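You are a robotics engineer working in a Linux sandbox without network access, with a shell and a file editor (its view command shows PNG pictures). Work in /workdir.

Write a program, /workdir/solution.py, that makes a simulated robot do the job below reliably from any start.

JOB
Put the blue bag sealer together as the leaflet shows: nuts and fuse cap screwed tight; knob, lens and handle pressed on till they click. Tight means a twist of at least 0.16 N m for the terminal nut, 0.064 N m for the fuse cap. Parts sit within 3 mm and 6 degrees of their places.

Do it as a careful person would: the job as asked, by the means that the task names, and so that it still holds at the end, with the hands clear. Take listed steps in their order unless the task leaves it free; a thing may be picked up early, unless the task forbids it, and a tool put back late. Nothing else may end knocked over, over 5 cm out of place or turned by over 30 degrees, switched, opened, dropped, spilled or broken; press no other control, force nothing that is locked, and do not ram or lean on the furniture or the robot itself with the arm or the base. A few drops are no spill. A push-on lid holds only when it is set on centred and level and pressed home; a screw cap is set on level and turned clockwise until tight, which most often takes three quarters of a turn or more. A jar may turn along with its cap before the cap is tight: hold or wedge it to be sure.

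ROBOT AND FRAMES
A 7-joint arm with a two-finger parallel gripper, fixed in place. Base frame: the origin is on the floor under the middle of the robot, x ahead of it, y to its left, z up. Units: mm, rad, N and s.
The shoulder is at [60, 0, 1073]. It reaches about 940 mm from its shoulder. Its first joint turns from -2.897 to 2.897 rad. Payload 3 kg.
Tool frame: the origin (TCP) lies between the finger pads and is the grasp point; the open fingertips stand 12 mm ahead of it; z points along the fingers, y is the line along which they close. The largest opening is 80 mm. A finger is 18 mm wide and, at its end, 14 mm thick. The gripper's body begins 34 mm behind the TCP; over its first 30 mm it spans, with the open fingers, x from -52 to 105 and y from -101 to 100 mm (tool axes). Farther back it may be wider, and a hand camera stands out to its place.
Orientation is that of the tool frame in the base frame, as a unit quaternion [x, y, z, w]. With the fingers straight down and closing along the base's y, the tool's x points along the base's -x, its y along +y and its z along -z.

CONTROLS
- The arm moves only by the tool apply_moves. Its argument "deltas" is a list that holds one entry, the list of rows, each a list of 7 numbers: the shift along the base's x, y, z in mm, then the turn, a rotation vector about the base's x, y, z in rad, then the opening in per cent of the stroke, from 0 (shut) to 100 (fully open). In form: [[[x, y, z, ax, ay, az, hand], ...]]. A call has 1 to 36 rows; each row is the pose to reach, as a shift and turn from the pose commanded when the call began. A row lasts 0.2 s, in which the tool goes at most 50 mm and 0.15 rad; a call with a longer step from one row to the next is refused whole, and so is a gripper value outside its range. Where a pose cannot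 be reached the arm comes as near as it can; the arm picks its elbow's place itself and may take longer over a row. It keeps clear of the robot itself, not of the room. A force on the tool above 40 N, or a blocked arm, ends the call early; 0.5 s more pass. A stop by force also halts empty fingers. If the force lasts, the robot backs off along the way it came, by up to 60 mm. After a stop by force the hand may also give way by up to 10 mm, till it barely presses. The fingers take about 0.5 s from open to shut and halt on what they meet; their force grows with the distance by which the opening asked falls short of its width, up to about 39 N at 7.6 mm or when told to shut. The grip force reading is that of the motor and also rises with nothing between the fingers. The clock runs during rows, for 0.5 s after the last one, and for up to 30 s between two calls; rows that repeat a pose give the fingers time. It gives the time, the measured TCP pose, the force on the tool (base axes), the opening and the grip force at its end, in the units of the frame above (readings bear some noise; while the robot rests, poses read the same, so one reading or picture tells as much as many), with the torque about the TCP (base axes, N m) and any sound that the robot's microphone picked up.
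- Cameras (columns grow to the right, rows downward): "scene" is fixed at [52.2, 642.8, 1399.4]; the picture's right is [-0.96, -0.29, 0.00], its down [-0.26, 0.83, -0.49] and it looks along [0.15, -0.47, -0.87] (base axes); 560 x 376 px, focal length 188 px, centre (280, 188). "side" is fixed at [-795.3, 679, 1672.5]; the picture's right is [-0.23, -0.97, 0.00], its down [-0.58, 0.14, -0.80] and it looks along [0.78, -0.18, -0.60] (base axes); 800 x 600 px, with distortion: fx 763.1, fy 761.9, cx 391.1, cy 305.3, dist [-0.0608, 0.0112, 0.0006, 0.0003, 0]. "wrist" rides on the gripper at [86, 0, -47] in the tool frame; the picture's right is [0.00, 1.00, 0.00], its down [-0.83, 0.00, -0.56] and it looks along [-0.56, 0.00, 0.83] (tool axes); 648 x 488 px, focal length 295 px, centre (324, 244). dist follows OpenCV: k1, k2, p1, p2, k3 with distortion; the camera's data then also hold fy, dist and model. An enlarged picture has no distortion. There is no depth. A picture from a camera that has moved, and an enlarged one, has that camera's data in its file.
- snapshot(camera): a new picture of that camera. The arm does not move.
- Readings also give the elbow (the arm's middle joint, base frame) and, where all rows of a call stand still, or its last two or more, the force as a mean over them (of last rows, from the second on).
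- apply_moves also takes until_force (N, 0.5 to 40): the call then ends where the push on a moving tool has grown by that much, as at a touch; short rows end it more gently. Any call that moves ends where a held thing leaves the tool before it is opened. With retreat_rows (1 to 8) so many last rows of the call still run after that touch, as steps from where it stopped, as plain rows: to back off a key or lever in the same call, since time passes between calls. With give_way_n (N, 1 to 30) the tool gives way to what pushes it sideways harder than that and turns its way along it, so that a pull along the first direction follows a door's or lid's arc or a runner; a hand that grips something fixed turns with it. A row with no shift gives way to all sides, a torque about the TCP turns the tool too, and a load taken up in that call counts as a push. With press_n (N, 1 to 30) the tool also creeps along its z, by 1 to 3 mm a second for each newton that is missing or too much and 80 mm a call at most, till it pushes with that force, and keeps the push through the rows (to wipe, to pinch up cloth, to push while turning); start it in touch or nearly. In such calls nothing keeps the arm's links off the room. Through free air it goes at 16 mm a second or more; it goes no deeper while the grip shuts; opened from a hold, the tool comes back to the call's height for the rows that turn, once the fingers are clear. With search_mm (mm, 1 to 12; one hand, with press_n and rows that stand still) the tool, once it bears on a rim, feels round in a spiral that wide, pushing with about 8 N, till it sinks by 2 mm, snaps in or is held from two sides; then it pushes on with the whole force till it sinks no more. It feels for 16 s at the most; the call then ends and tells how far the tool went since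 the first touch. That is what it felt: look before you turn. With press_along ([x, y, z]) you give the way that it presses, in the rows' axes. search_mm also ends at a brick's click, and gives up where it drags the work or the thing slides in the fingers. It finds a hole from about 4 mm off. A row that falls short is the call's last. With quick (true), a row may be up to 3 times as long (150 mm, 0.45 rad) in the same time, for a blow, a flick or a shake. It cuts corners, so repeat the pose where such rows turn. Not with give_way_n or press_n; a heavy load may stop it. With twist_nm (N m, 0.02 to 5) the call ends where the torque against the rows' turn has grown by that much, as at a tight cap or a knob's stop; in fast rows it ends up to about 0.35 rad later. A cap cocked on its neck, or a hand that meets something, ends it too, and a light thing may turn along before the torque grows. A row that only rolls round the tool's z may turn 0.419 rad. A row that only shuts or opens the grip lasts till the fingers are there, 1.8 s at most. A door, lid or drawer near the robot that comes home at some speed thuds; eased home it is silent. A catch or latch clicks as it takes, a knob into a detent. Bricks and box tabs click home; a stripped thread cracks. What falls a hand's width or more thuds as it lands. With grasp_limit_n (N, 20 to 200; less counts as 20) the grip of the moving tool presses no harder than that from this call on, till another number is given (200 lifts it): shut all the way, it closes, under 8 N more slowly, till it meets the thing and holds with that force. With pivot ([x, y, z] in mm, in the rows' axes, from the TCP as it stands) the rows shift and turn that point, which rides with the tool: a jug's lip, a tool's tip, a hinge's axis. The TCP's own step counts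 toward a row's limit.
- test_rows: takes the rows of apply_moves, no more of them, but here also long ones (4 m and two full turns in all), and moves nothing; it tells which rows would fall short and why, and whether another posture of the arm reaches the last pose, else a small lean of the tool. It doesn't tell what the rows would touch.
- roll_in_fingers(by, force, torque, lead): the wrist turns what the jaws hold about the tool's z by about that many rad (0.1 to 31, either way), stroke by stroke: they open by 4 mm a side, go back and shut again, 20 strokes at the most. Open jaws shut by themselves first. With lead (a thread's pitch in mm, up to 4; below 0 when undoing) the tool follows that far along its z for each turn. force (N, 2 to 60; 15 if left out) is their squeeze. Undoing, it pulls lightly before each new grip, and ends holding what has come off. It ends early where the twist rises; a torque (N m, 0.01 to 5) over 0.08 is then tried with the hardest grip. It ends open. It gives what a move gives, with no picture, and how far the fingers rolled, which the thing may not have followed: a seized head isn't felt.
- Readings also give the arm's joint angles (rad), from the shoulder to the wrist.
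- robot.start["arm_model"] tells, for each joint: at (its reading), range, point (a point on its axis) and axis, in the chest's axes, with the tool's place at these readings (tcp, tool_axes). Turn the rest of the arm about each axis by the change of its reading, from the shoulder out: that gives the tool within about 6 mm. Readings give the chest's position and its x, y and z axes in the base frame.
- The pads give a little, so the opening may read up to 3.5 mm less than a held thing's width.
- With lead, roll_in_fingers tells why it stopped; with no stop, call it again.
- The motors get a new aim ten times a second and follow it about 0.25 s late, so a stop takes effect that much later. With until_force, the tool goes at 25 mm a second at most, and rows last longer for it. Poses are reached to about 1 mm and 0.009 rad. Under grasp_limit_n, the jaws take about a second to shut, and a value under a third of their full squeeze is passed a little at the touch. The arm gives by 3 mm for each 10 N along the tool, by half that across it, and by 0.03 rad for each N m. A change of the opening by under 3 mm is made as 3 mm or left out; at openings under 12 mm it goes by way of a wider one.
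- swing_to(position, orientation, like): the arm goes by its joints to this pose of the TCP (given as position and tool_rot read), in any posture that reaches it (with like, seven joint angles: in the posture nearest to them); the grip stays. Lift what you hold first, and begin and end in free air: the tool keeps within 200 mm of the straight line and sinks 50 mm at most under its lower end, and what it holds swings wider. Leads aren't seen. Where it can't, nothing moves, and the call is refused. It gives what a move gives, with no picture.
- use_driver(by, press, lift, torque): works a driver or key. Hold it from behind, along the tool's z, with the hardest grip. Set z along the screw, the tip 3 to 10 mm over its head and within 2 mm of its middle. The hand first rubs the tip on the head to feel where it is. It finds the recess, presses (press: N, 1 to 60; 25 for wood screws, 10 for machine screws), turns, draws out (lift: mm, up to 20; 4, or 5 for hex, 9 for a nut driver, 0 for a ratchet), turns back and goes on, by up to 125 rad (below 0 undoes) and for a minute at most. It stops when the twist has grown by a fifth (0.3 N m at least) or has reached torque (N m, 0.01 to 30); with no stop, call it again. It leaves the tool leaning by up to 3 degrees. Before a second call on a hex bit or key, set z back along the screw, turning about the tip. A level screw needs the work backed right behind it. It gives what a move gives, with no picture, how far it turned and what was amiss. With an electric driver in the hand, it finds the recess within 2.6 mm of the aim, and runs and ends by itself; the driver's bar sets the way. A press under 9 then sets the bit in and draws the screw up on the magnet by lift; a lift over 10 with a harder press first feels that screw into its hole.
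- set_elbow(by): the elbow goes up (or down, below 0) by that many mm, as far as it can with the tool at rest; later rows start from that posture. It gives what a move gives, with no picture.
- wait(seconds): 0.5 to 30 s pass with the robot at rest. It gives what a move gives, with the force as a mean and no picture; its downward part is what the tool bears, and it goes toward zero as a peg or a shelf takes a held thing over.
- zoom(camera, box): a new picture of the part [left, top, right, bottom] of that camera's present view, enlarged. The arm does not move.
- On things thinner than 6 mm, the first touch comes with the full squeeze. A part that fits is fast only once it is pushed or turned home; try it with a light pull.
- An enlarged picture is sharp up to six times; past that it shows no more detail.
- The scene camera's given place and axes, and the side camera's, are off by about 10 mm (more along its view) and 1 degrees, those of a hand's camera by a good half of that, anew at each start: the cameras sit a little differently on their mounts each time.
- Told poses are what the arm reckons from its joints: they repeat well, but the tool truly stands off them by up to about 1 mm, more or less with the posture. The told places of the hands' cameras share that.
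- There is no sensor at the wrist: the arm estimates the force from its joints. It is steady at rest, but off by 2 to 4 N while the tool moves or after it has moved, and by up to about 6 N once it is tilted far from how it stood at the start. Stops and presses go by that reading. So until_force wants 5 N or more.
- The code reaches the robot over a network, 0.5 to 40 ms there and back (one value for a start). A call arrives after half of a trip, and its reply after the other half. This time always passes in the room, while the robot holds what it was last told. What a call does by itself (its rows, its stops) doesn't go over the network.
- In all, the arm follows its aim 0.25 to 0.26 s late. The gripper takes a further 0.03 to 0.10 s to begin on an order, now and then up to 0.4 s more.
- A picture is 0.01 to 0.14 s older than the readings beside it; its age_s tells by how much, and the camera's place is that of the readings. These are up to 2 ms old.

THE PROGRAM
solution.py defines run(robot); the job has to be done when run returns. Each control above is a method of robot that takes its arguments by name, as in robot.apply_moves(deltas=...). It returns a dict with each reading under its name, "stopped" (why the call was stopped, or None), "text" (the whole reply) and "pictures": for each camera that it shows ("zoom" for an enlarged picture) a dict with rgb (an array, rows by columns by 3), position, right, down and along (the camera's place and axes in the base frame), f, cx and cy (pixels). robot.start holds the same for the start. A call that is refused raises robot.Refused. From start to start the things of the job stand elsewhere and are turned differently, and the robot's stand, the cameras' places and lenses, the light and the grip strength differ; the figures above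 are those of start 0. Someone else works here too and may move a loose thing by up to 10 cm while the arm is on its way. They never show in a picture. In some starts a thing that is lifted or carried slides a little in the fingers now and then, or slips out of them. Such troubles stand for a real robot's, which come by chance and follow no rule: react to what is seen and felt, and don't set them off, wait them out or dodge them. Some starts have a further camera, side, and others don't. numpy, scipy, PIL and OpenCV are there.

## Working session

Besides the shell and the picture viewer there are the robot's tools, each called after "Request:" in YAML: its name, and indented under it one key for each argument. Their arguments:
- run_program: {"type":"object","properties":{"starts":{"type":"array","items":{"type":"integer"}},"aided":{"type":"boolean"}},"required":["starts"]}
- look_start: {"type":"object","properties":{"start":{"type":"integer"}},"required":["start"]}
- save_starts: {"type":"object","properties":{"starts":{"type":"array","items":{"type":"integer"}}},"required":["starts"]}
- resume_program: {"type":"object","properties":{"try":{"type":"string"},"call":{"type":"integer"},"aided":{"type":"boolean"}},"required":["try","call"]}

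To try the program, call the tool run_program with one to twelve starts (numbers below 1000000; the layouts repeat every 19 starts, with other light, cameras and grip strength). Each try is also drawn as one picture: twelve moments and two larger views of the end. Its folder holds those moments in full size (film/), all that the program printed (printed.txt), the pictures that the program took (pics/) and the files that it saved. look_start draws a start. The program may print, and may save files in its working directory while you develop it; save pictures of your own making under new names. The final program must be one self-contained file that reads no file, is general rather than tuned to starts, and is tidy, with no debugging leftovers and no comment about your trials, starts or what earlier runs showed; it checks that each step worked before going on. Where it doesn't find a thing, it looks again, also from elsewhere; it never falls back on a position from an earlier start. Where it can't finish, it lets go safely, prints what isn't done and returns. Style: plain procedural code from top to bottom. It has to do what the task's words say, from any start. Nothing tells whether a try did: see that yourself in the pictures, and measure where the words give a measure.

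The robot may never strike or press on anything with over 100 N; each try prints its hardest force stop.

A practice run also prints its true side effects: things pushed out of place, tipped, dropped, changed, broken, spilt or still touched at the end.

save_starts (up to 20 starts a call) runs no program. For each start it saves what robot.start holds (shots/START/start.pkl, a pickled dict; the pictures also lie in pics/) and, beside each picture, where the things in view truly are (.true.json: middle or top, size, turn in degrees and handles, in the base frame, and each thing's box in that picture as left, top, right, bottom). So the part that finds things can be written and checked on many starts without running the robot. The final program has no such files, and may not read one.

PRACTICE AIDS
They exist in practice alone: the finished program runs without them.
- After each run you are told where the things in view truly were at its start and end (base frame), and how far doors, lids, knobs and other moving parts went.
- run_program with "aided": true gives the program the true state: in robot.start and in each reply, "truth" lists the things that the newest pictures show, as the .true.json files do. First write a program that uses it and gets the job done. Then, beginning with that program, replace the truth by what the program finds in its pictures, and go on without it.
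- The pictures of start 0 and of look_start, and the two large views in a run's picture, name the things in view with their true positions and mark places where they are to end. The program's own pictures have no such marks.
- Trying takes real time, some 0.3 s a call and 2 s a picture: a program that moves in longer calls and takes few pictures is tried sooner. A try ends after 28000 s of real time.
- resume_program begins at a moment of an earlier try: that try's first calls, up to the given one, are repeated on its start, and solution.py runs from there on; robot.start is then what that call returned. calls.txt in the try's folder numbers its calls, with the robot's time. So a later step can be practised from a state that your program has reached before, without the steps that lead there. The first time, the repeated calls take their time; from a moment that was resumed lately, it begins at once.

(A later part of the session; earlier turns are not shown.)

```bash
cd /workdir && ls && wc -l src/*.py dev/*.py && cat build.sh
```

```text
__pycache__
ba.pkl
ba.py
build.sh
dev
devfit.py
devlib.py
drops.py
ed.py
m_case.py
m_fing.py
m_fing2.py
m_parts.py
meas.py
mont.py
pics
prep.py
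py
rep.py
runs
scratch
shots
show.py
solution.py
src
start0
summ.py
summ2.py
t_cal.py
t_find.py
truthlib.py
    50 src/10_geometry.py
   276 src/20_edges.py
   170 src/30_shapes.py
   109 src/32_calib.py
   134 src/34_finding.py
   154 src/36_hunting.py
   166 src/40_robot.py
    78 src/45_space.py
   195 src/50_survey.py
   209 src/55_grips.py
   197 src/60_fetch.py
   292 src/70_fitting.py
    55 src/80_main.py
    95 dev/common.py
    19 dev/drop.py
    33 dev/exp1.py
    16 dev/exp2.py
    41 dev/exp3.py
    13 dev/exp4.py
    32 dev/exp5.py
    16 dev/exp6.py
    10 dev/exp7.py
    15 dev/skip.py
    23 dev/survey.py
  2398 total
#!/bin/bash
# usage: build.sh [dev files]  -> solution.py
cd /workdir; cat $(ls src/*.py | sort) "$@" > solution.py; python3 -m py_compile solution.py
```

```bash
cd /workdir && cat src/10_geometry.py src/20_edges.py
```

```text
import cv2
import numpy as np
from scipy.optimize import least_squares
from scipy.spatial.transform import Rotation


# ---------------------------------------------------------------- poses (4 x 4 matrices, mm and rad)

UP = np.array([0.0, 0.0, 1.0])


def pose(shift=(0, 0, 0), turn=(0, 0, 0)):
    T = np.eye(4)
    T[:3, :3] = Rotation.from_rotvec(turn).as_matrix()
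    T[:3, 3] = shift
    return T


def level_pose(place, yaw):
    return pose(place, (0, 0, yaw))


def inverse(T):
    return np.linalg.inv(T)


def apply(T, points):
    return np.asarray(points, float) @ T[:3, :3].T + T[:3, 3]


def yaw_of(T):
    return np.arctan2(T[1, 0], T[0, 0])


def turn_of(T):
    return Rotation.from_matrix(T[:3, :3]).as_rotvec()


def wrap(angle):
    return (angle + np.pi) % (2 * np.pi) - np.pi


def unit(vectors):
    return vectors / np.maximum(np.linalg.norm(vectors, axis=-1, keepdims=True), 1e-9)


def grid_of(*axes):
    return np.array(np.meshgrid(*axes)).reshape(len(axes), -1).T



# ---------------------------------------------------------------- outlines of shapes
# A shape is a list of edges ("line", "ring", "flank") and of solids that hide edges ("box", "rod").

def line(a, b):
    return [("line", np.array(a, float), np.array(b, float))]


def ring(centre, radius, axis=2):
    return [("ring", np.array(centre, float), radius, axis)]


def solid_box(low, high):
    return [("box", np.array(low, float), np.array(high, float))]


def solid_rod(foot, radius, length, axis=2):
    return [("rod", np.array(foot, float), radius, length, axis)]


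def flank(foot, radius, length, axis=2):
    foot = np.array(foot, float)
    return [("flank", foot, foot + length * np.eye(3)[axis], radius)]


def rod(foot, radius, length, axis=2, bevel=(0, 0)):
    """A cylinder whose top is bevelled by (width, height)."""
    top = np.array(foot, float) + length * np.eye(3)[axis]
    shape = flank(foot, radius, length - bevel[1], axis) + solid_rod(foot, radius, length - bevel[1], axis)
    shape += ring(foot, radius, axis) + ring(top - bevel[1] * np.eye(3)[axis], radius, axis)
    if bevel[1]:
        shape += ring(top, radius - bevel[0], axis) + solid_rod(foot, radius - bevel[0], length, axis)
    return shape


def block(low, high, fillet=0.0):
    """A box, with sharp or rounded edges."""
    low, high = np.array(low, float) + fillet, np.array(high, float) - fillet
    shape = [] if fillet else solid_box(low, high)
    for axis in range(3):
        if fillet:
            shape += solid_box(low - fillet * np.eye(3)[axis], high + fillet * np.eye(3)[axis])
        for first in (low, high):
            for second in (low, high):
                a = low.copy()
                a[(axis + 1) % 3], a[(axis + 2) % 3] = first[(axis + 1) % 3], second[(axis + 2) % 3]
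                length = high[axis] - low[axis]
                shape += flank(a, fillet, length, axis) if fillet else line(a, a + length * np.eye(3)[axis])
    return shape


def outline(shape, eye, step):
    """Points on the edges as seen from the eye, their directions and the number of their edge."""
    points, ways, owners = [], [], []
    for number, (kind, start, *rest) in enumerate(shape):
        if kind == "ring":
            radius, axis = rest
            count = max(12, int(2 * np.pi * radius / step))
            angle = (np.arange(count) + 0.5) * 2 * np.pi / count
            a, b = np.eye(3)[(axis + 1) % 3], np.eye(3)[(axis + 2) % 3]
            P = start + radius * (np.outer(np.cos(angle), a) + np.outer(np.sin(angle), b))
            D = np.outer(-np.sin(angle), a) + np.outer(np.cos(angle), b)
        elif kind in ("line", "flank"):
            span = rest[0] - start
            count = int(np.clip(np.linalg.norm(span) / step, 2, 50))
            P = start + np.outer((np.arange(count) + 0.5) / count, span)
            way = unit(span)
            if kind == "flank":
                toward = eye - start - way * ((eye - start) @ way)
                sine = min(rest[1] / np.linalg.norm(toward), 0.99)
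                ahead, aside = unit(toward) * sine, np.cross(way, unit(toward)) * np.sqrt(1 - sine ** 2)
                P = np.vstack([P + rest[1] * (ahead + aside), P + rest[1] * (ahead - aside)])
            D = np.tile(way, (len(P), 1))
        else:
            continue
        points.append(P)
        ways.append(D)
        owners.append(np.full(len(P), number))
    return np.vstack(points), np.vstack(ways), np.concatenate(owners)


def surface_points(shape, step=3.0):
    """Points all over the solids of the shape."""
    clouds = []
    for kind, start, *rest in shape:
        if kind not in ("box", "rod"):
            continue
        across = np.arange(3) != rest[2] if kind == "rod" else np.zeros(3, bool)
        low, high = start - rest[0] * across, start + np.where(across, *rest[:2]) if kind == "rod" else rest[0]
        points = grid_of(*(np.linspace(a, b, 2 + int((b - a) / step)) for a, b in zip(low, high)))
        points = points[((points == low) | (points == high)).any(axis=1)]
        outward = (points - start) * across
        excess = np.maximum(np.linalg.norm(outward, axis=1, keepdims=True) - rest[0], 0)
        clouds.append(points - excess * unit(outward))
    points = np.vstack(clouds)
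    return points[np.unique(np.round(points / 2), axis=0, return_index=True)[1]]


def hidden(shape, points, eye, margin):
    """Which points have a solid of the shape, grown by the margin, between them and the eye."""
    rays = eye - points
    rays = np.where(np.abs(rays) < 1e-9, 1e-9, rays)
    covered = np.zeros(len(points), bool)
    for kind, start, *rest in shape:
        if kind == "box":
            a, b = (start - margin - points) / rays, (rest[0] + margin - points) / rays
            near, far = np.minimum(a, b).max(axis=1), np.maximum(a, b).min(axis=1)
        elif kind == "rod":
            radius, length, axis = rest
            across = [(axis + 1) % 3, (axis + 2) % 3]
            offset, ray = (points - start)[:, across], rays[:, across]
            square, mixed = (ray ** 2).sum(axis=1), (offset * ray).sum(axis=1)
            root = np.sqrt(np.maximum(mixed ** 2 - square * ((offset ** 2).sum(axis=1) - (radius + margin) ** 2), 0))
            a = (start[axis] - margin - points[:, axis]) / rays[:, axis]
            b = (start[axis] + length + margin - points[:, axis]) / rays[:, axis]
            near = np.maximum((-mixed - root) / square, np.minimum(a, b))
            far = np.minimum((-mixed + root) / square, np.maximum(a, b))
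        else:
            continue
        covered |= (far > np.maximum(near, 0)) & (near < 1)
    return covered


# ---------------------------------------------------------------- fitting a shape to pictures
# A view holds a picture ("rgb", with "tones" for edges and "colours"), its lens ("f", "centre"), the camera's
# pose ("camera") and the shapes that may stand in the way ("screens": pairs of shape and pose).

def tones_of(rgb):
    red, green, blue = cv2.split(cv2.GaussianBlur(rgb.astype(np.float32), (0, 0), 0.8))
    return cv2.merge([(red + 2 * green + blue) / 4, 0.8 * (red - green), 0.7 * (blue - green)])


def colours_of(rgb):
    red, green, blue = cv2.split(np.log(cv2.GaussianBlur(rgb.astype(np.float32), (0, 0), 1.0) + 4))
    colours = cv2.merge([green, red - green, blue - green])
    tint = np.linalg.norm(colours[::4, ::4, 1:], axis=2)
    return colours - np.median(colours[::4, ::4][tint <= max(0.3, np.percentile(tint, 10))], axis=0)


def project(view, points):
    local = apply(inverse(view["camera"]), points)
    depth = np.maximum(local[..., 2:], 1.0)
    return local[..., :2] / depth * view["f"] + view["centre"]


def in_picture(view, pixels, border=4):
    height, width = view["rgb"].shape[:2]
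    return ((pixels > border) & (pixels < (width - 1 - border, height - 1 - border))).all(axis=-1)


def sample(image, pixels):
    pixels = np.asarray(pixels, np.float32)
    values = cv2.remap(image, pixels.reshape(len(pixels), -1, 2), None, cv2.INTER_LINEAR,
                       borderMode=cv2.BORDER_REPLICATE)
    return values.reshape(pixels.shape[:-1] + image.shape[2:])


def seen_edges(view, shape, T, step, screens=()):
    """The shape's visible edge points (in its own frame), their pixels, and the edges' normals there."""
    eye = view["camera"][:3, 3]
    own_eye = apply(inverse(T), eye)
    points, ways, owners = outline(shape, own_eye, step)
    placed = apply(T, points)
    pixels = project(view, placed)
    along = project(view, apply(T, points + 0.1 * ways)) - pixels
    scale = view["f"] / np.linalg.norm(placed - eye, axis=1)
    keep = in_picture(view, pixels) & (np.linalg.norm(along, axis=1) > 0.02 * scale)
    keep &= ~hidden(shape, points, own_eye, -0.12)
    for other, place in list(view["screens"]) + list(screens):
        back = inverse(place)
        keep &= ~hidden(other, apply(back, placed), apply(back, eye), 0.0)
    along = unit(along[keep])
    return {"view": view, "points": points[keep], "pixels": pixels[keep], "owners": owners[keep],
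            "normals": np.c_[-along[:, 1], along[:, 0]], "scale": scale[keep]}


def contrast_across(edges, reach):
    """The picture's contrast at whole-pixel offsets of -reach to reach across each edge point."""
    normals = edges["normals"][:, None, None, :]
    offsets = np.arange(-reach - 1, reach + 2)[None, :, None, None]
    sideways = np.array([-2.0, -1.0, 0.0, 1.0, 2.0])[None, None, :, None] * normals[..., ::-1] * (1, -1)
    profile = sample(edges["view"]["tones"], edges["pixels"][:, None, None, :] + offsets * normals + sideways)
    profile = profile.mean(axis=2)
    return np.linalg.norm(profile[:, 2:] - profile[:, :-2], axis=2) / 2


def edge_candidates(edges, reach):
    """The three most marked edges across each point: their offsets in pixels and their weights."""
    contrast = contrast_across(edges, reach + 1)
    before, middle, after = contrast[:, :-2], contrast[:, 1:-1], contrast[:, 2:]
    floor = np.maximum(1.5, 0.2 * middle.max(axis=1, keepdims=True))
    strength = np.where((middle >= before) & (middle > after) & (middle > floor), middle, 0)
    offsets = np.arange(-reach, reach + 1) + 0.5 * (after - before) / np.maximum(2 * middle - before - after, 1e-6)
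    best = np.argsort(-strength, axis=1)[:, :3]
    strength = np.take_along_axis(strength, best, axis=1)
    return np.take_along_axis(offsets, best, axis=1), strength ** 2 / (strength ** 2 + 16.0)


def edge_motion(edges, T):
    """Pixels that each edge point moves across its edge per mm and rad of the shape's own motion."""
    motion = []
    for change in np.diag([0.1, 0.1, 0.1, 1e-3, 1e-3, 1e-3]):
        moved = project(edges["view"], apply(T @ pose(change[:3], change[3:]), edges["points"]))
        motion.append(((moved - edges["pixels"]) * edges["normals"]).sum(axis=1) / change.sum())
    return np.array(motion).T


def fit(shape, start, views, freedom, reach=2.0, step=1.5, screens=(), ends=0.0):
    """Moves the shape onto the edges in the views. Freedom is the expected error of the start pose
    along and about the shape's own axes, reach the distance in mm over which edges attract it.
    Returns the pose and the share of the outline that lies on an edge, in which the edges across
    the shape's x axis count more by the weight "ends"."""
    T, share = start, 0.0
    stiffness = 1 / np.maximum(np.array(freedom, float), 1e-6) ** 2
    for width in np.geomspace(reach, 0.25, 5):
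        found = []
        for view in views:
            edges = seen_edges(view, shape, T, step, screens)
            if len(edges["points"]):
                spread = np.maximum(width * edges["scale"], 1.0)
                found.append((*edge_candidates(edges, int(1.5 * np.median(spread)) + 2), edge_motion(edges, T),
                              spread, np.hypot(0.6, 0.15 * edges["scale"])))
        if not found:
            return start, 0.0
        offsets, strength, motion, spread, noise = (np.concatenate(part) for part in zip(*found))
        gone = inverse(start) @ T
        gone, change = np.r_[gone[:3, 3], turn_of(gone)], np.zeros(6)
        for _ in range(6):
            gap = offsets - (motion @ change)[:, None]
            weight = strength * np.exp(-(gap / spread[:, None]) ** 2)
            weight /= (weight.sum(axis=1, keepdims=True) + 0.2) * (4 * noise[:, None] ** 2)
            change = np.linalg.solve(motion.T @ (motion * weight.sum(axis=1)[:, None]) + np.diag(stiffness),
                                     motion.T @ (weight * offsets).sum(axis=1) - stiffness * gone)
        T = T @ pose(change[:3], change[3:])
        across = motion[:, 0] ** 2 / np.maximum((motion[:, :3] ** 2).sum(axis=1), 1e-9)
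        share = float(np.average((strength * (np.abs(gap) < 1.5 * noise[:, None])).max(axis=1), weights=1 + ends * across))
    return T, share


def fit_near_or_far(shape, near, far, view, freedom, screens, step=1.5):
    """Fits the shape from the pose that is expected and from another one, which has to do clearly better."""
    fits = [fit(shape, start, [view], freedom, step=step, screens=screens) for start in (near, far)]
    return fits[1] if fits[1][1] > max(fits[0][1] + 0.08, 0.45) else fits[0]


def edge_field(tones, spread):
    """How clearly edges run, and which way (as a doubled angle), within about so many pixels of each pixel."""
    tones = cv2.GaussianBlur(tones, (0, 0), 0.5 + 0.25 * spread)
    dx, dy = (cv2.Sobel(tones, cv2.CV_32F, *order, scale=(1 + 0.4 * spread) / 8) for order in ((1, 0), (0, 1)))
    xx, yy, xy = (cv2.GaussianBlur(product.sum(axis=2), (0, 0), 0.6 * spread) for product in (dx * dx, dy * dy, dx * dy))
    return np.dstack([xx - yy, 2 * xy]) / (xx + yy + 12.0)[..., None]


def scan(shape, start, views, span, cell, turns=((0, 0, 0),), screens=(), frame=None):
    """Tries the shape on a grid of shifts up to span, for each of the turns, and returns the best pose.
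    Shifts and turns are along and about the frame's axes, or else the shape's own."""
    frame = start if frame is None else frame
    axes = [np.arange(-np.ceil(half / cell), np.ceil(half / cell) + 1) * cell for half in span]
    shifts = grid_of(*axes) @ frame[:3, :3].T
    fields, best = {}, (-np.inf, start)
    for turn in turns:
        T, score = frame @ pose(turn=turn) @ inverse(frame) @ start, np.zeros(len(shifts))
        for number, view in enumerate(views):
            edges = seen_edges(view, shape, T, 1.5, screens)
            if len(edges["points"]) < 8:
                continue
            if number not in fields:
                fields[number] = edge_field(view["tones"], max(1.0, 0.6 * cell * np.median(edges["scale"])))
            some = slice(None, None, 1 + len(edges["points"]) // 250)
            across, along = edges["normals"][some].T
            pixels = project(view, apply(T, edges["points"][some])[:, None] + shifts)
            field = sample(fields[number], pixels) * in_picture(view, pixels)[..., None]
            score += (field[..., 0].T @ (across ** 2 - along ** 2) + field[..., 1].T @ (2 * across * along)) / len(across)
        if score.max() > best[0]:
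            best = (score.max(), pose(shifts[score.argmax()]) @ T)
    return best[1]
```

```bash
cd /workdir && cat src/30_shapes.py src/32_calib.py
```

```text
# ---------------------------------------------------------------- the sealer's parts
# The case's frame: x from the hinge to the free end, y from the controls to the back, z up from the counter.
# Every part has its origin in the middle of its underside; the hinge pin in the middle of its head.

STROKE = 80.0
DECK = 60.0
STRIP_Y = 12.0
STUD_X = (-75.0, 145.0)
STRIP_X = 35.0
RAIL_Y = (STRIP_Y + 21.5, STRIP_Y - 21.5)
CONTROL_Y = -36.0
FUSE_X, TIMER_X, LAMP_X = -60.0, 35.0, 115.0
HINGE_X, HINGE_Z = -138.0, 96.0
TAB_X = 110.0
RIM = 13.0


def case_shape():
    shape = block((-165, -52.5, 5), (165, 52.5, DECK + 0.2), 4.2)
    for x in STUD_X:
        shape += rod((x, STRIP_Y, DECK), 2.8, 20, bevel=(0.8, 0.8))
    for x in (STRIP_X - 60, STRIP_X + 60):
        for y in RAIL_Y:
            shape += rod((x, y, DECK), 1.95, 12.1, bevel=(0.8, 0.8))
    shape += rod((FUSE_X, CONTROL_Y, DECK + 0.2), 7.5, 18) + ring((FUSE_X, CONTROL_Y, DECK + 18.2), 4.5)
    shape += ring((TIMER_X, CONTROL_Y, DECK + 2.2), 7) + rod((TIMER_X, CONTROL_Y, DECK + 2.2), 2.9, 10.9, bevel=(0.8, 0.8))
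    shape += ring((LAMP_X, CONTROL_Y, DECK + 1.1), 9.1) + rod((LAMP_X, CONTROL_Y, DECK + 1.1), 4, 8.8, bevel=(1, 1))
    for y in (STRIP_Y - 22.7, STRIP_Y + 18.9):
        shape += block((HINGE_X - 19.9, y, DECK + 0.2), (HINGE_X + 19.9, y + 3.8, 110))
        shape += ring((HINGE_X, y, HINGE_Z), 3.75, 1)
    return shape + solid_box((HINGE_X - 18, STRIP_Y - 19, DECK), (HINGE_X + 18, STRIP_Y + 19, 82))


def drilled_strip(length, width, height, pitch, bore):
    return (block((-length / 2, -width / 2, 0), (length / 2, width / 2, height))
            + ring((-pitch / 2, 0, height), bore / 2) + ring((pitch / 2, 0, height), bore / 2))


def element_shape():
    shape = block((-102, -3, 0), (102, 3, 1))
    for x in (-110, 110):
        shape += block((x - 8, -8, 0), (x + 8, 8, 1)) + ring((x, 0, 1), 3.5)
    return shape


def cover_shape():
    shape = solid_box((-95, -14.2, 8.6), (95, 14.2, 9.7))
    for side in (-1, 1):
        profile = [(0, 9.7), (14.2 * side, 9.7), (14.2 * side, 0), (12.1 * side, 0), (12.1 * side, 8.6), (0, 8.6)]
        shape += solid_box((-95, 13.15 * side - 1.05, 0), (95, 13.15 * side + 1.05, 9.7))
        for corner in profile[1:-1]:
            shape += line((-95, *corner), (95, *corner))
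        for first, second in zip(profile, profile[1:]):
            shape += line((-95, *first), (-95, *second)) + line((95, *first), (95, *second))
    return shape


def arm_shape():
    return (block((-149.8, -17.9, 0), (-126.2, 17.9, 35)) + block((-126.2, -18, 15), (150, 18, 35), 2.3)
            + ring((HINGE_X, -17.9, 25), 3.6, 1) + ring((HINGE_X, 17.9, 25), 3.6, 1)
            + block((TAB_X - 12, -6, 35), (TAB_X + 12, 6, 43.7)) + block((TAB_X - 10.6, -4.6, 42), (TAB_X + 10.6, 4.6, 45))
            + solid_box((-57, -5.5, 0), (126, 5.5, 15)))


def pin_shape():
    return ring((0, -7.5, 0), 6.5, 1) + rod((0, -5.2, 0), 8, 12.7, 1) + rod((0, 7.5, 0), 3, 56, 1, bevel=(1.6, 3.7))


def tray_shape(half_length):
    shape = solid_box((-half_length, -115, 3), (half_length, 115, 4))
    for side in (-1, 1):
        shape += line((side * (half_length - 0.4), -105, RIM), (side * (half_length - 0.4), 105, RIM))
        shape += line((10 - half_length, side * 114.8, RIM), (half_length - 10, side * 114.8, RIM))
        shape += solid_box((side * (half_length - 1.5) - 1.5, -115, 4), (side * (half_length - 1.5) + 1.5, 115, RIM))
        shape += solid_box((-half_length, side * 113.5 - 1.5, 4), (half_length, side * 113.5 + 1.5, RIM))
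    return shape


SHAPES = {
    "case": case_shape(),
    "bar": drilled_strip(240, 22, 8, 220, 7.2),
    "element": element_shape(),
    "nut": rod((0, 0, 3), 11.55, 10) + ring((0, 0, 13), 3.3) + rod((0, 0, 0), 7, 3) + ring((0, 0, 0), 3.3),
    "cover": cover_shape(),
    "rail": drilled_strip(159.8, 13, 9, 120, 5.6),
    "fuse": rod((0, 0, 0), 3.1, 32, bevel=(0.5, 0.5)) + ring((0, 0, 26.3), 3.1) + ring((0, 0, 5.7), 3.1),
    "cap": rod((0, 0, 0), 11.65, 26.9, bevel=(1.15, 2.5)) + ring((0, 0, 0), 8.2),
    "knob": rod((0, 0, 0), 12.5, 17, bevel=(1.5, 5)) + ring((0, 0, 0), 3.4),
    "lens": rod((0, 0, 0), 8.5, 13.2, bevel=(1.0, 3.5)) + solid_rod((0, 0, 0), 5, 14.8) + ring((0, 0, 0), 4.4),
    "arm": arm_shape(),
    "pin": pin_shape(),
    "handle": block((-36.1, -23, 0), (36.1, 23, 14.2)) + block((-36.1, -23.2, 9), (36.1, 23.2, 19.4), 5),
    "tray": tray_shape(105),
    "rack": tray_shape(140) + solid_box((-54, -100, 4), (-46, 100, 12)) + solid_box((46, -100, 4), (54, 100, 12)),
    "stand": block((-9.7, -9.7, 0), (9.7, 9.7, 12.5), 0.8),
}

BODIES = {name: surface_points(shape) for name, shape in SHAPES.items()}
MIDDLES = {name: (body.min(axis=0) + body.max(axis=0)) / 2 for name, body in BODIES.items()}
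REVERSIBLE = ("bar", "element", "rail", "fuse")
LONG = ("bar", "element", "cover", "rail", "arm")

# The turn about its upright after which a thing looks the same; 0 for round things.
PERIODS = {"case": 2 * np.pi, "arm": 2 * np.pi, "pin": 2 * np.pi, "stand": np.pi / 2,
           "bar": np.pi, "element": np.pi, "cover": np.pi, "rail": np.pi, "handle": np.pi,
           "tray": np.pi, "rack": np.pi, "nut": 0, "fuse": 0, "cap": 0, "knob": 0, "lens": 0}

# Colours against the picture's grey, as the middle and spread of log green, log red/green and log blue/green.
COLOURS = {
    "blue": ((0.1, -0.35, 0.35), (0.8, 0.2, 0.17)),
    "pale": ((0.8, 0.0, 0.03), (0.5, 0.13, 0.17)),
    "steel": ((0.5, 0.0, 0.03), (0.9, 0.13, 0.17)),
    "grey": ((0.2, -0.03, 0.05), (0.5, 0.12, 0.12)),
    "black": ((-0.7, -0.03, 0.06), (0.5, 0.14, 0.14)),
    "tan": ((0.4, 0.24, -0.32), (0.7, 0.12, 0.14)),
    "copper": ((-0.2, 0.5, -0.48), (0.9, 0.16, 0.2)),
    "brass": ((0.2, 0.25, -1.0), (0.9, 0.18, 0.35)),
    "red": ((-0.8, 1.4, 0.0), (0.9, 0.5, 0.35)),
}

# What a thing shows from above: colour, height, and patches (x, y, half length, half width, corner radius).
FACES = {
    "case": ("blue", DECK, [(0, 0, 165, 52, 4)]),
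    "bar": ("pale", 8, [(0, 0, 120, 11, 1)]),
    "element": ("copper", 1, [(-110, 0, 8, 8, 1), (110, 0, 8, 8, 1)]),
    "nut": ("brass", 13, [(0, 0, 11.5, 11.5, 11.5)]),
    "cover": ("tan", 9.7, [(0, 0, 95, 14, 1)]),
    "rail": ("pale", 9, [(0, 0, 80, 6.5, 1)]),
    "fuse": ("steel", 32, [(0, 0, 3.1, 3.1, 3.1)]),
    "cap": ("black", 26, [(0, 0, 11.5, 11.5, 11.5)]),
    "knob": ("pale", 16, [(0, 0, 12, 12, 12)]),
    "lens": ("red", 11, [(0, 0, 8.5, 8.5, 8.5)]),
    "arm": ("blue", 35, [(0, 0, 150, 18, 2)]),
    "pin": ("black", 0, [(0, 0, 8, 7.5, 2)]),
    "handle": ("black", 16, [(0, 0, 36, 23, 2)]),
    "tray": ("grey", RIM, [(0, 0, 104.6, 114.8, 12)]),
    "rack": ("grey", RIM, [(0, 0, 139.6, 114.8, 12)]),
    "stand": ("tan", 12.5, [(0, 0, 9.7, 9.7, 1)]),
}


def pad_edges(width):
    shape = []
    for side in (-1, 1):
        inner, rear, joint, outer = (side * (width / 2 + depth) for depth in (1.5, 8.4, 9.33, 14.15))
        shape += line((9, joint, -5), (9, joint, 6)) + line((9, inner, -5.86), (9, joint, -5.86))
        shape += line((9, inner, 9.47), (9, outer, 9.47))
        shape += line((8, rear, -5.86), (-8, rear, -5.67)) + line((-9, inner, -5.67), (-9, rear, -5.67))
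    return shape


def finger_shape(width):
    shape = []
    for side in (-1, 1):
        for inner, outer, half, back, front in ((0.3, 14.5, 9.8, -7, 11.5), (5, 20, 11, -20, -6), (10, 30, 12, -45, -16)):
            y = sorted((side * (width / 2 + inner), side * (width / 2 + outer)))
            shape += solid_box((-half, y[0], back), (half, y[1], front))
    return shape


def free_of_fingers(view):
    """A mask of the picture that leaves the fingers out."""
    mask = np.full(view["rgb"].shape[:2], 255, np.uint8)
    fingers, tool = view["screens"][0]
    for _, low, high in fingers:
        corners = grid_of(*np.c_[low - 2, high + 2])
        cv2.fillConvexPoly(mask, cv2.convexHull(project(view, apply(tool, corners)).astype(np.int32)), 0)
    return mask


# ---------------------------------------------------------------- the counter's height and the camera's mount

def plan_view(view, frame, low, high, cell, layer="rgb"):
    """The picture redrawn as seen square on to the frame's x-y plane, and where it has anything to show."""
    x, y = np.meshgrid(np.arange(low[0], high[0], cell), np.arange(low[1], high[1], cell))
    points = apply(frame, np.dstack([x, y, np.zeros_like(x)]))
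    pixels = project(view, points)
    shown = in_picture(view, pixels) & (apply(inverse(view["camera"]), points)[..., 2] > 20)
    shown &= sample(view["free"], pixels) > 254
    return sample(view[layer], pixels), shown


def texture_of(rgb):
    grey = np.log(cv2.cvtColor(rgb, cv2.COLOR_RGB2GRAY).astype(np.float32) + 8)
    grey = cv2.GaussianBlur(grey, (0, 0), 0.8) - cv2.GaussianBlur(grey, (0, 0), 12)
    return np.clip(128 + 200 * grey, 0, 255).astype(np.uint8)


def rays_through(view, pixels):
    local = np.c_[(np.asarray(pixels) - view["centre"]) / view["f"], np.ones(len(pixels))]
    return unit(local @ view["camera"][:3, :3].T)


def matched_points(first, second):
    """The places of the marks that both views show."""
    finder = cv2.SIFT_create(3000, contrastThreshold=0.02)
    (keys_a, marks_a), (keys_b, marks_b) = (finder.detectAndCompute(texture_of(view["rgb"]), view["free"])
                                            for view in (first, second))
    if min(len(keys_a), len(keys_b)) < 10:
        return np.zeros((0, 3))
    pairs = [a for a, b in cv2.BFMatcher().knnMatch(marks_a, marks_b, k=2) if a.distance < 0.75 * b.distance]
    rays_a = rays_through(first, np.reshape([keys_a[pair.queryIdx].pt for pair in pairs], (-1, 2)))
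    rays_b = rays_through(second, np.reshape([keys_b[pair.trainIdx].pt for pair in pairs], (-1, 2)))
    base, across = second["camera"][:3, 3] - first["camera"][:3, 3], np.cross(rays_a, rays_b)
    depth = (np.cross(base, rays_b) * across).sum(axis=1) / np.maximum((across ** 2).sum(axis=1), 1e-9)
    sound = (np.abs(unit(across) @ base) < 3) & (depth > 150) & (depth < 750)
    return first["camera"][:3, 3] + depth[sound, None] * rays_a[sound]


def counter_height(points):
    """The height, well above the floor, at which most of the points lie."""
    heights = points[points[:, 2] > 300, 2]
    if len(heights) < 20:
        return None
    commonest = heights[np.argmax((np.abs(heights[:, None] - heights) < 8).sum(axis=1))]
    return float(np.median(heights[np.abs(heights - commonest) < 12]))


def backdrop_points(marks):
    """Points all over the leaflet that leans behind the case and the things beside it, from marks in the case's frame."""
    x, y, z = marks[((marks > (0, 70, 20)) & (marks < (430, 350, 300))).all(axis=1)].T
    usual = np.array([80.0, 0.0, 0.58])
    plane = least_squares(lambda p: np.r_[p[0] + p[1] * x + p[2] * z - y, (p - usual) * (0.01, 20, 20)],
                          usual, loss="soft_l1", f_scale=2.0).x
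    x, z = grid_of(np.arange(0, 450, 8), np.arange(24, 260, 4)).T
    return np.vstack([np.c_[x, plane[0] + plane[1] * x + plane[2] * z, z],
                      grid_of(np.arange(-200, 0, 8), [160], np.arange(0, 220, 8)),
                      grid_of(np.arange(-220, 0, 8), [135], [230, 250])])


def counter_matches(views, frame, low, high):
    """Marks on the counter that two views share: the views' numbers and the rays in each camera's frame."""
    plans = [plan_view(view, frame, low, high, 1.0) for view in views]
    plans = [(texture_of(rgb), cv2.erode(shown.astype(np.uint8), np.ones((25, 25)))) for rgb, shown in plans]
    matches = []
    for i, (image_a, shown_a) in enumerate(plans):
        for j, (image_b, shown_b) in enumerate(plans[:i]):
            here = cv2.goodFeaturesToTrack(cv2.GaussianBlur(image_a, (0, 0), 1.5), 1000, 0.004, 10,
                                           mask=shown_a & shown_b, blockSize=9)
            if here is None:
                continue
            there = cv2.calcOpticalFlowPyrLK(image_a, image_b, here, None, winSize=(25, 25), maxLevel=2)[0]
            back = cv2.calcOpticalFlowPyrLK(image_b, image_a, there, None, winSize=(25, 25), maxLevel=2)[0]
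            for a, b, c in zip(here[:, 0], there[:, 0], back[:, 0]):
                if np.linalg.norm(c - a) > 0.3 or np.linalg.norm(b - a) > 40:
                    continue
                patches = cv2.getRectSubPix(image_a, (25, 25), a), cv2.getRectSubPix(image_b, (25, 25), b)
                if cv2.matchTemplate(*patches, cv2.TM_CCOEFF_NORMED)[0, 0] > 0.85:
                    rays = [apply(inverse(views[k]["camera"]) @ frame, (*(spot + low), 0)) for k, spot in ((i, a), (j, b))]
                    matches.append([i, j, *rays[0], *rays[1]])
    return np.array(matches).reshape(-1, 8)


def mount_by_fingers(views, told_mount):
    """The camera's place on the hand, from where it sees the open fingers."""
    views = [dict(view, camera=told_mount, screens=[]) for view in views]
    pads = scan(pad_edges(STROKE), np.eye(4), views, (24, 18, 24), 1.5)
    pads, share = fit(pad_edges(STROKE), pads, views, (3, 3, 3, 0.02, 0.02, 0.02), reach=1.5, step=0.7)
    return inverse(pads) @ told_mount if share > 0.5 else told_mount


def mount_by_counter(views, matches, mount, height):
    """Turns the mount about the TCP and shifts the counter until the views agree on the counter's marks."""
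    tools = np.array([view["tool"] for view in views])

    def misfit(values):
        cameras = tools @ pose(turn=values[:3] / 1000) @ mount
        spots = []
        for numbers, rays in ((matches[:, 0], matches[:, 2:5]), (matches[:, 1], matches[:, 5:])):
            chosen = cameras[numbers.astype(int)]
            rays = np.einsum("nij,nj->ni", chosen[:, :3, :3], rays)
            spots.append(chosen[:, :2, 3] + rays[:, :2] * ((values[3] - chosen[:, 2, 3]) / rays[:, 2])[:, None])
        return np.r_[(spots[0] - spots[1]).ravel(), values[:3] / 10]

    values = np.array([0, 0, 0, height])
    for scale in (4.0, 1.5, 0.5):
        values = least_squares(misfit, values, loss="cauchy", f_scale=scale).x
    return pose(turn=values[:3] / 1000) @ mount, values[3]
```

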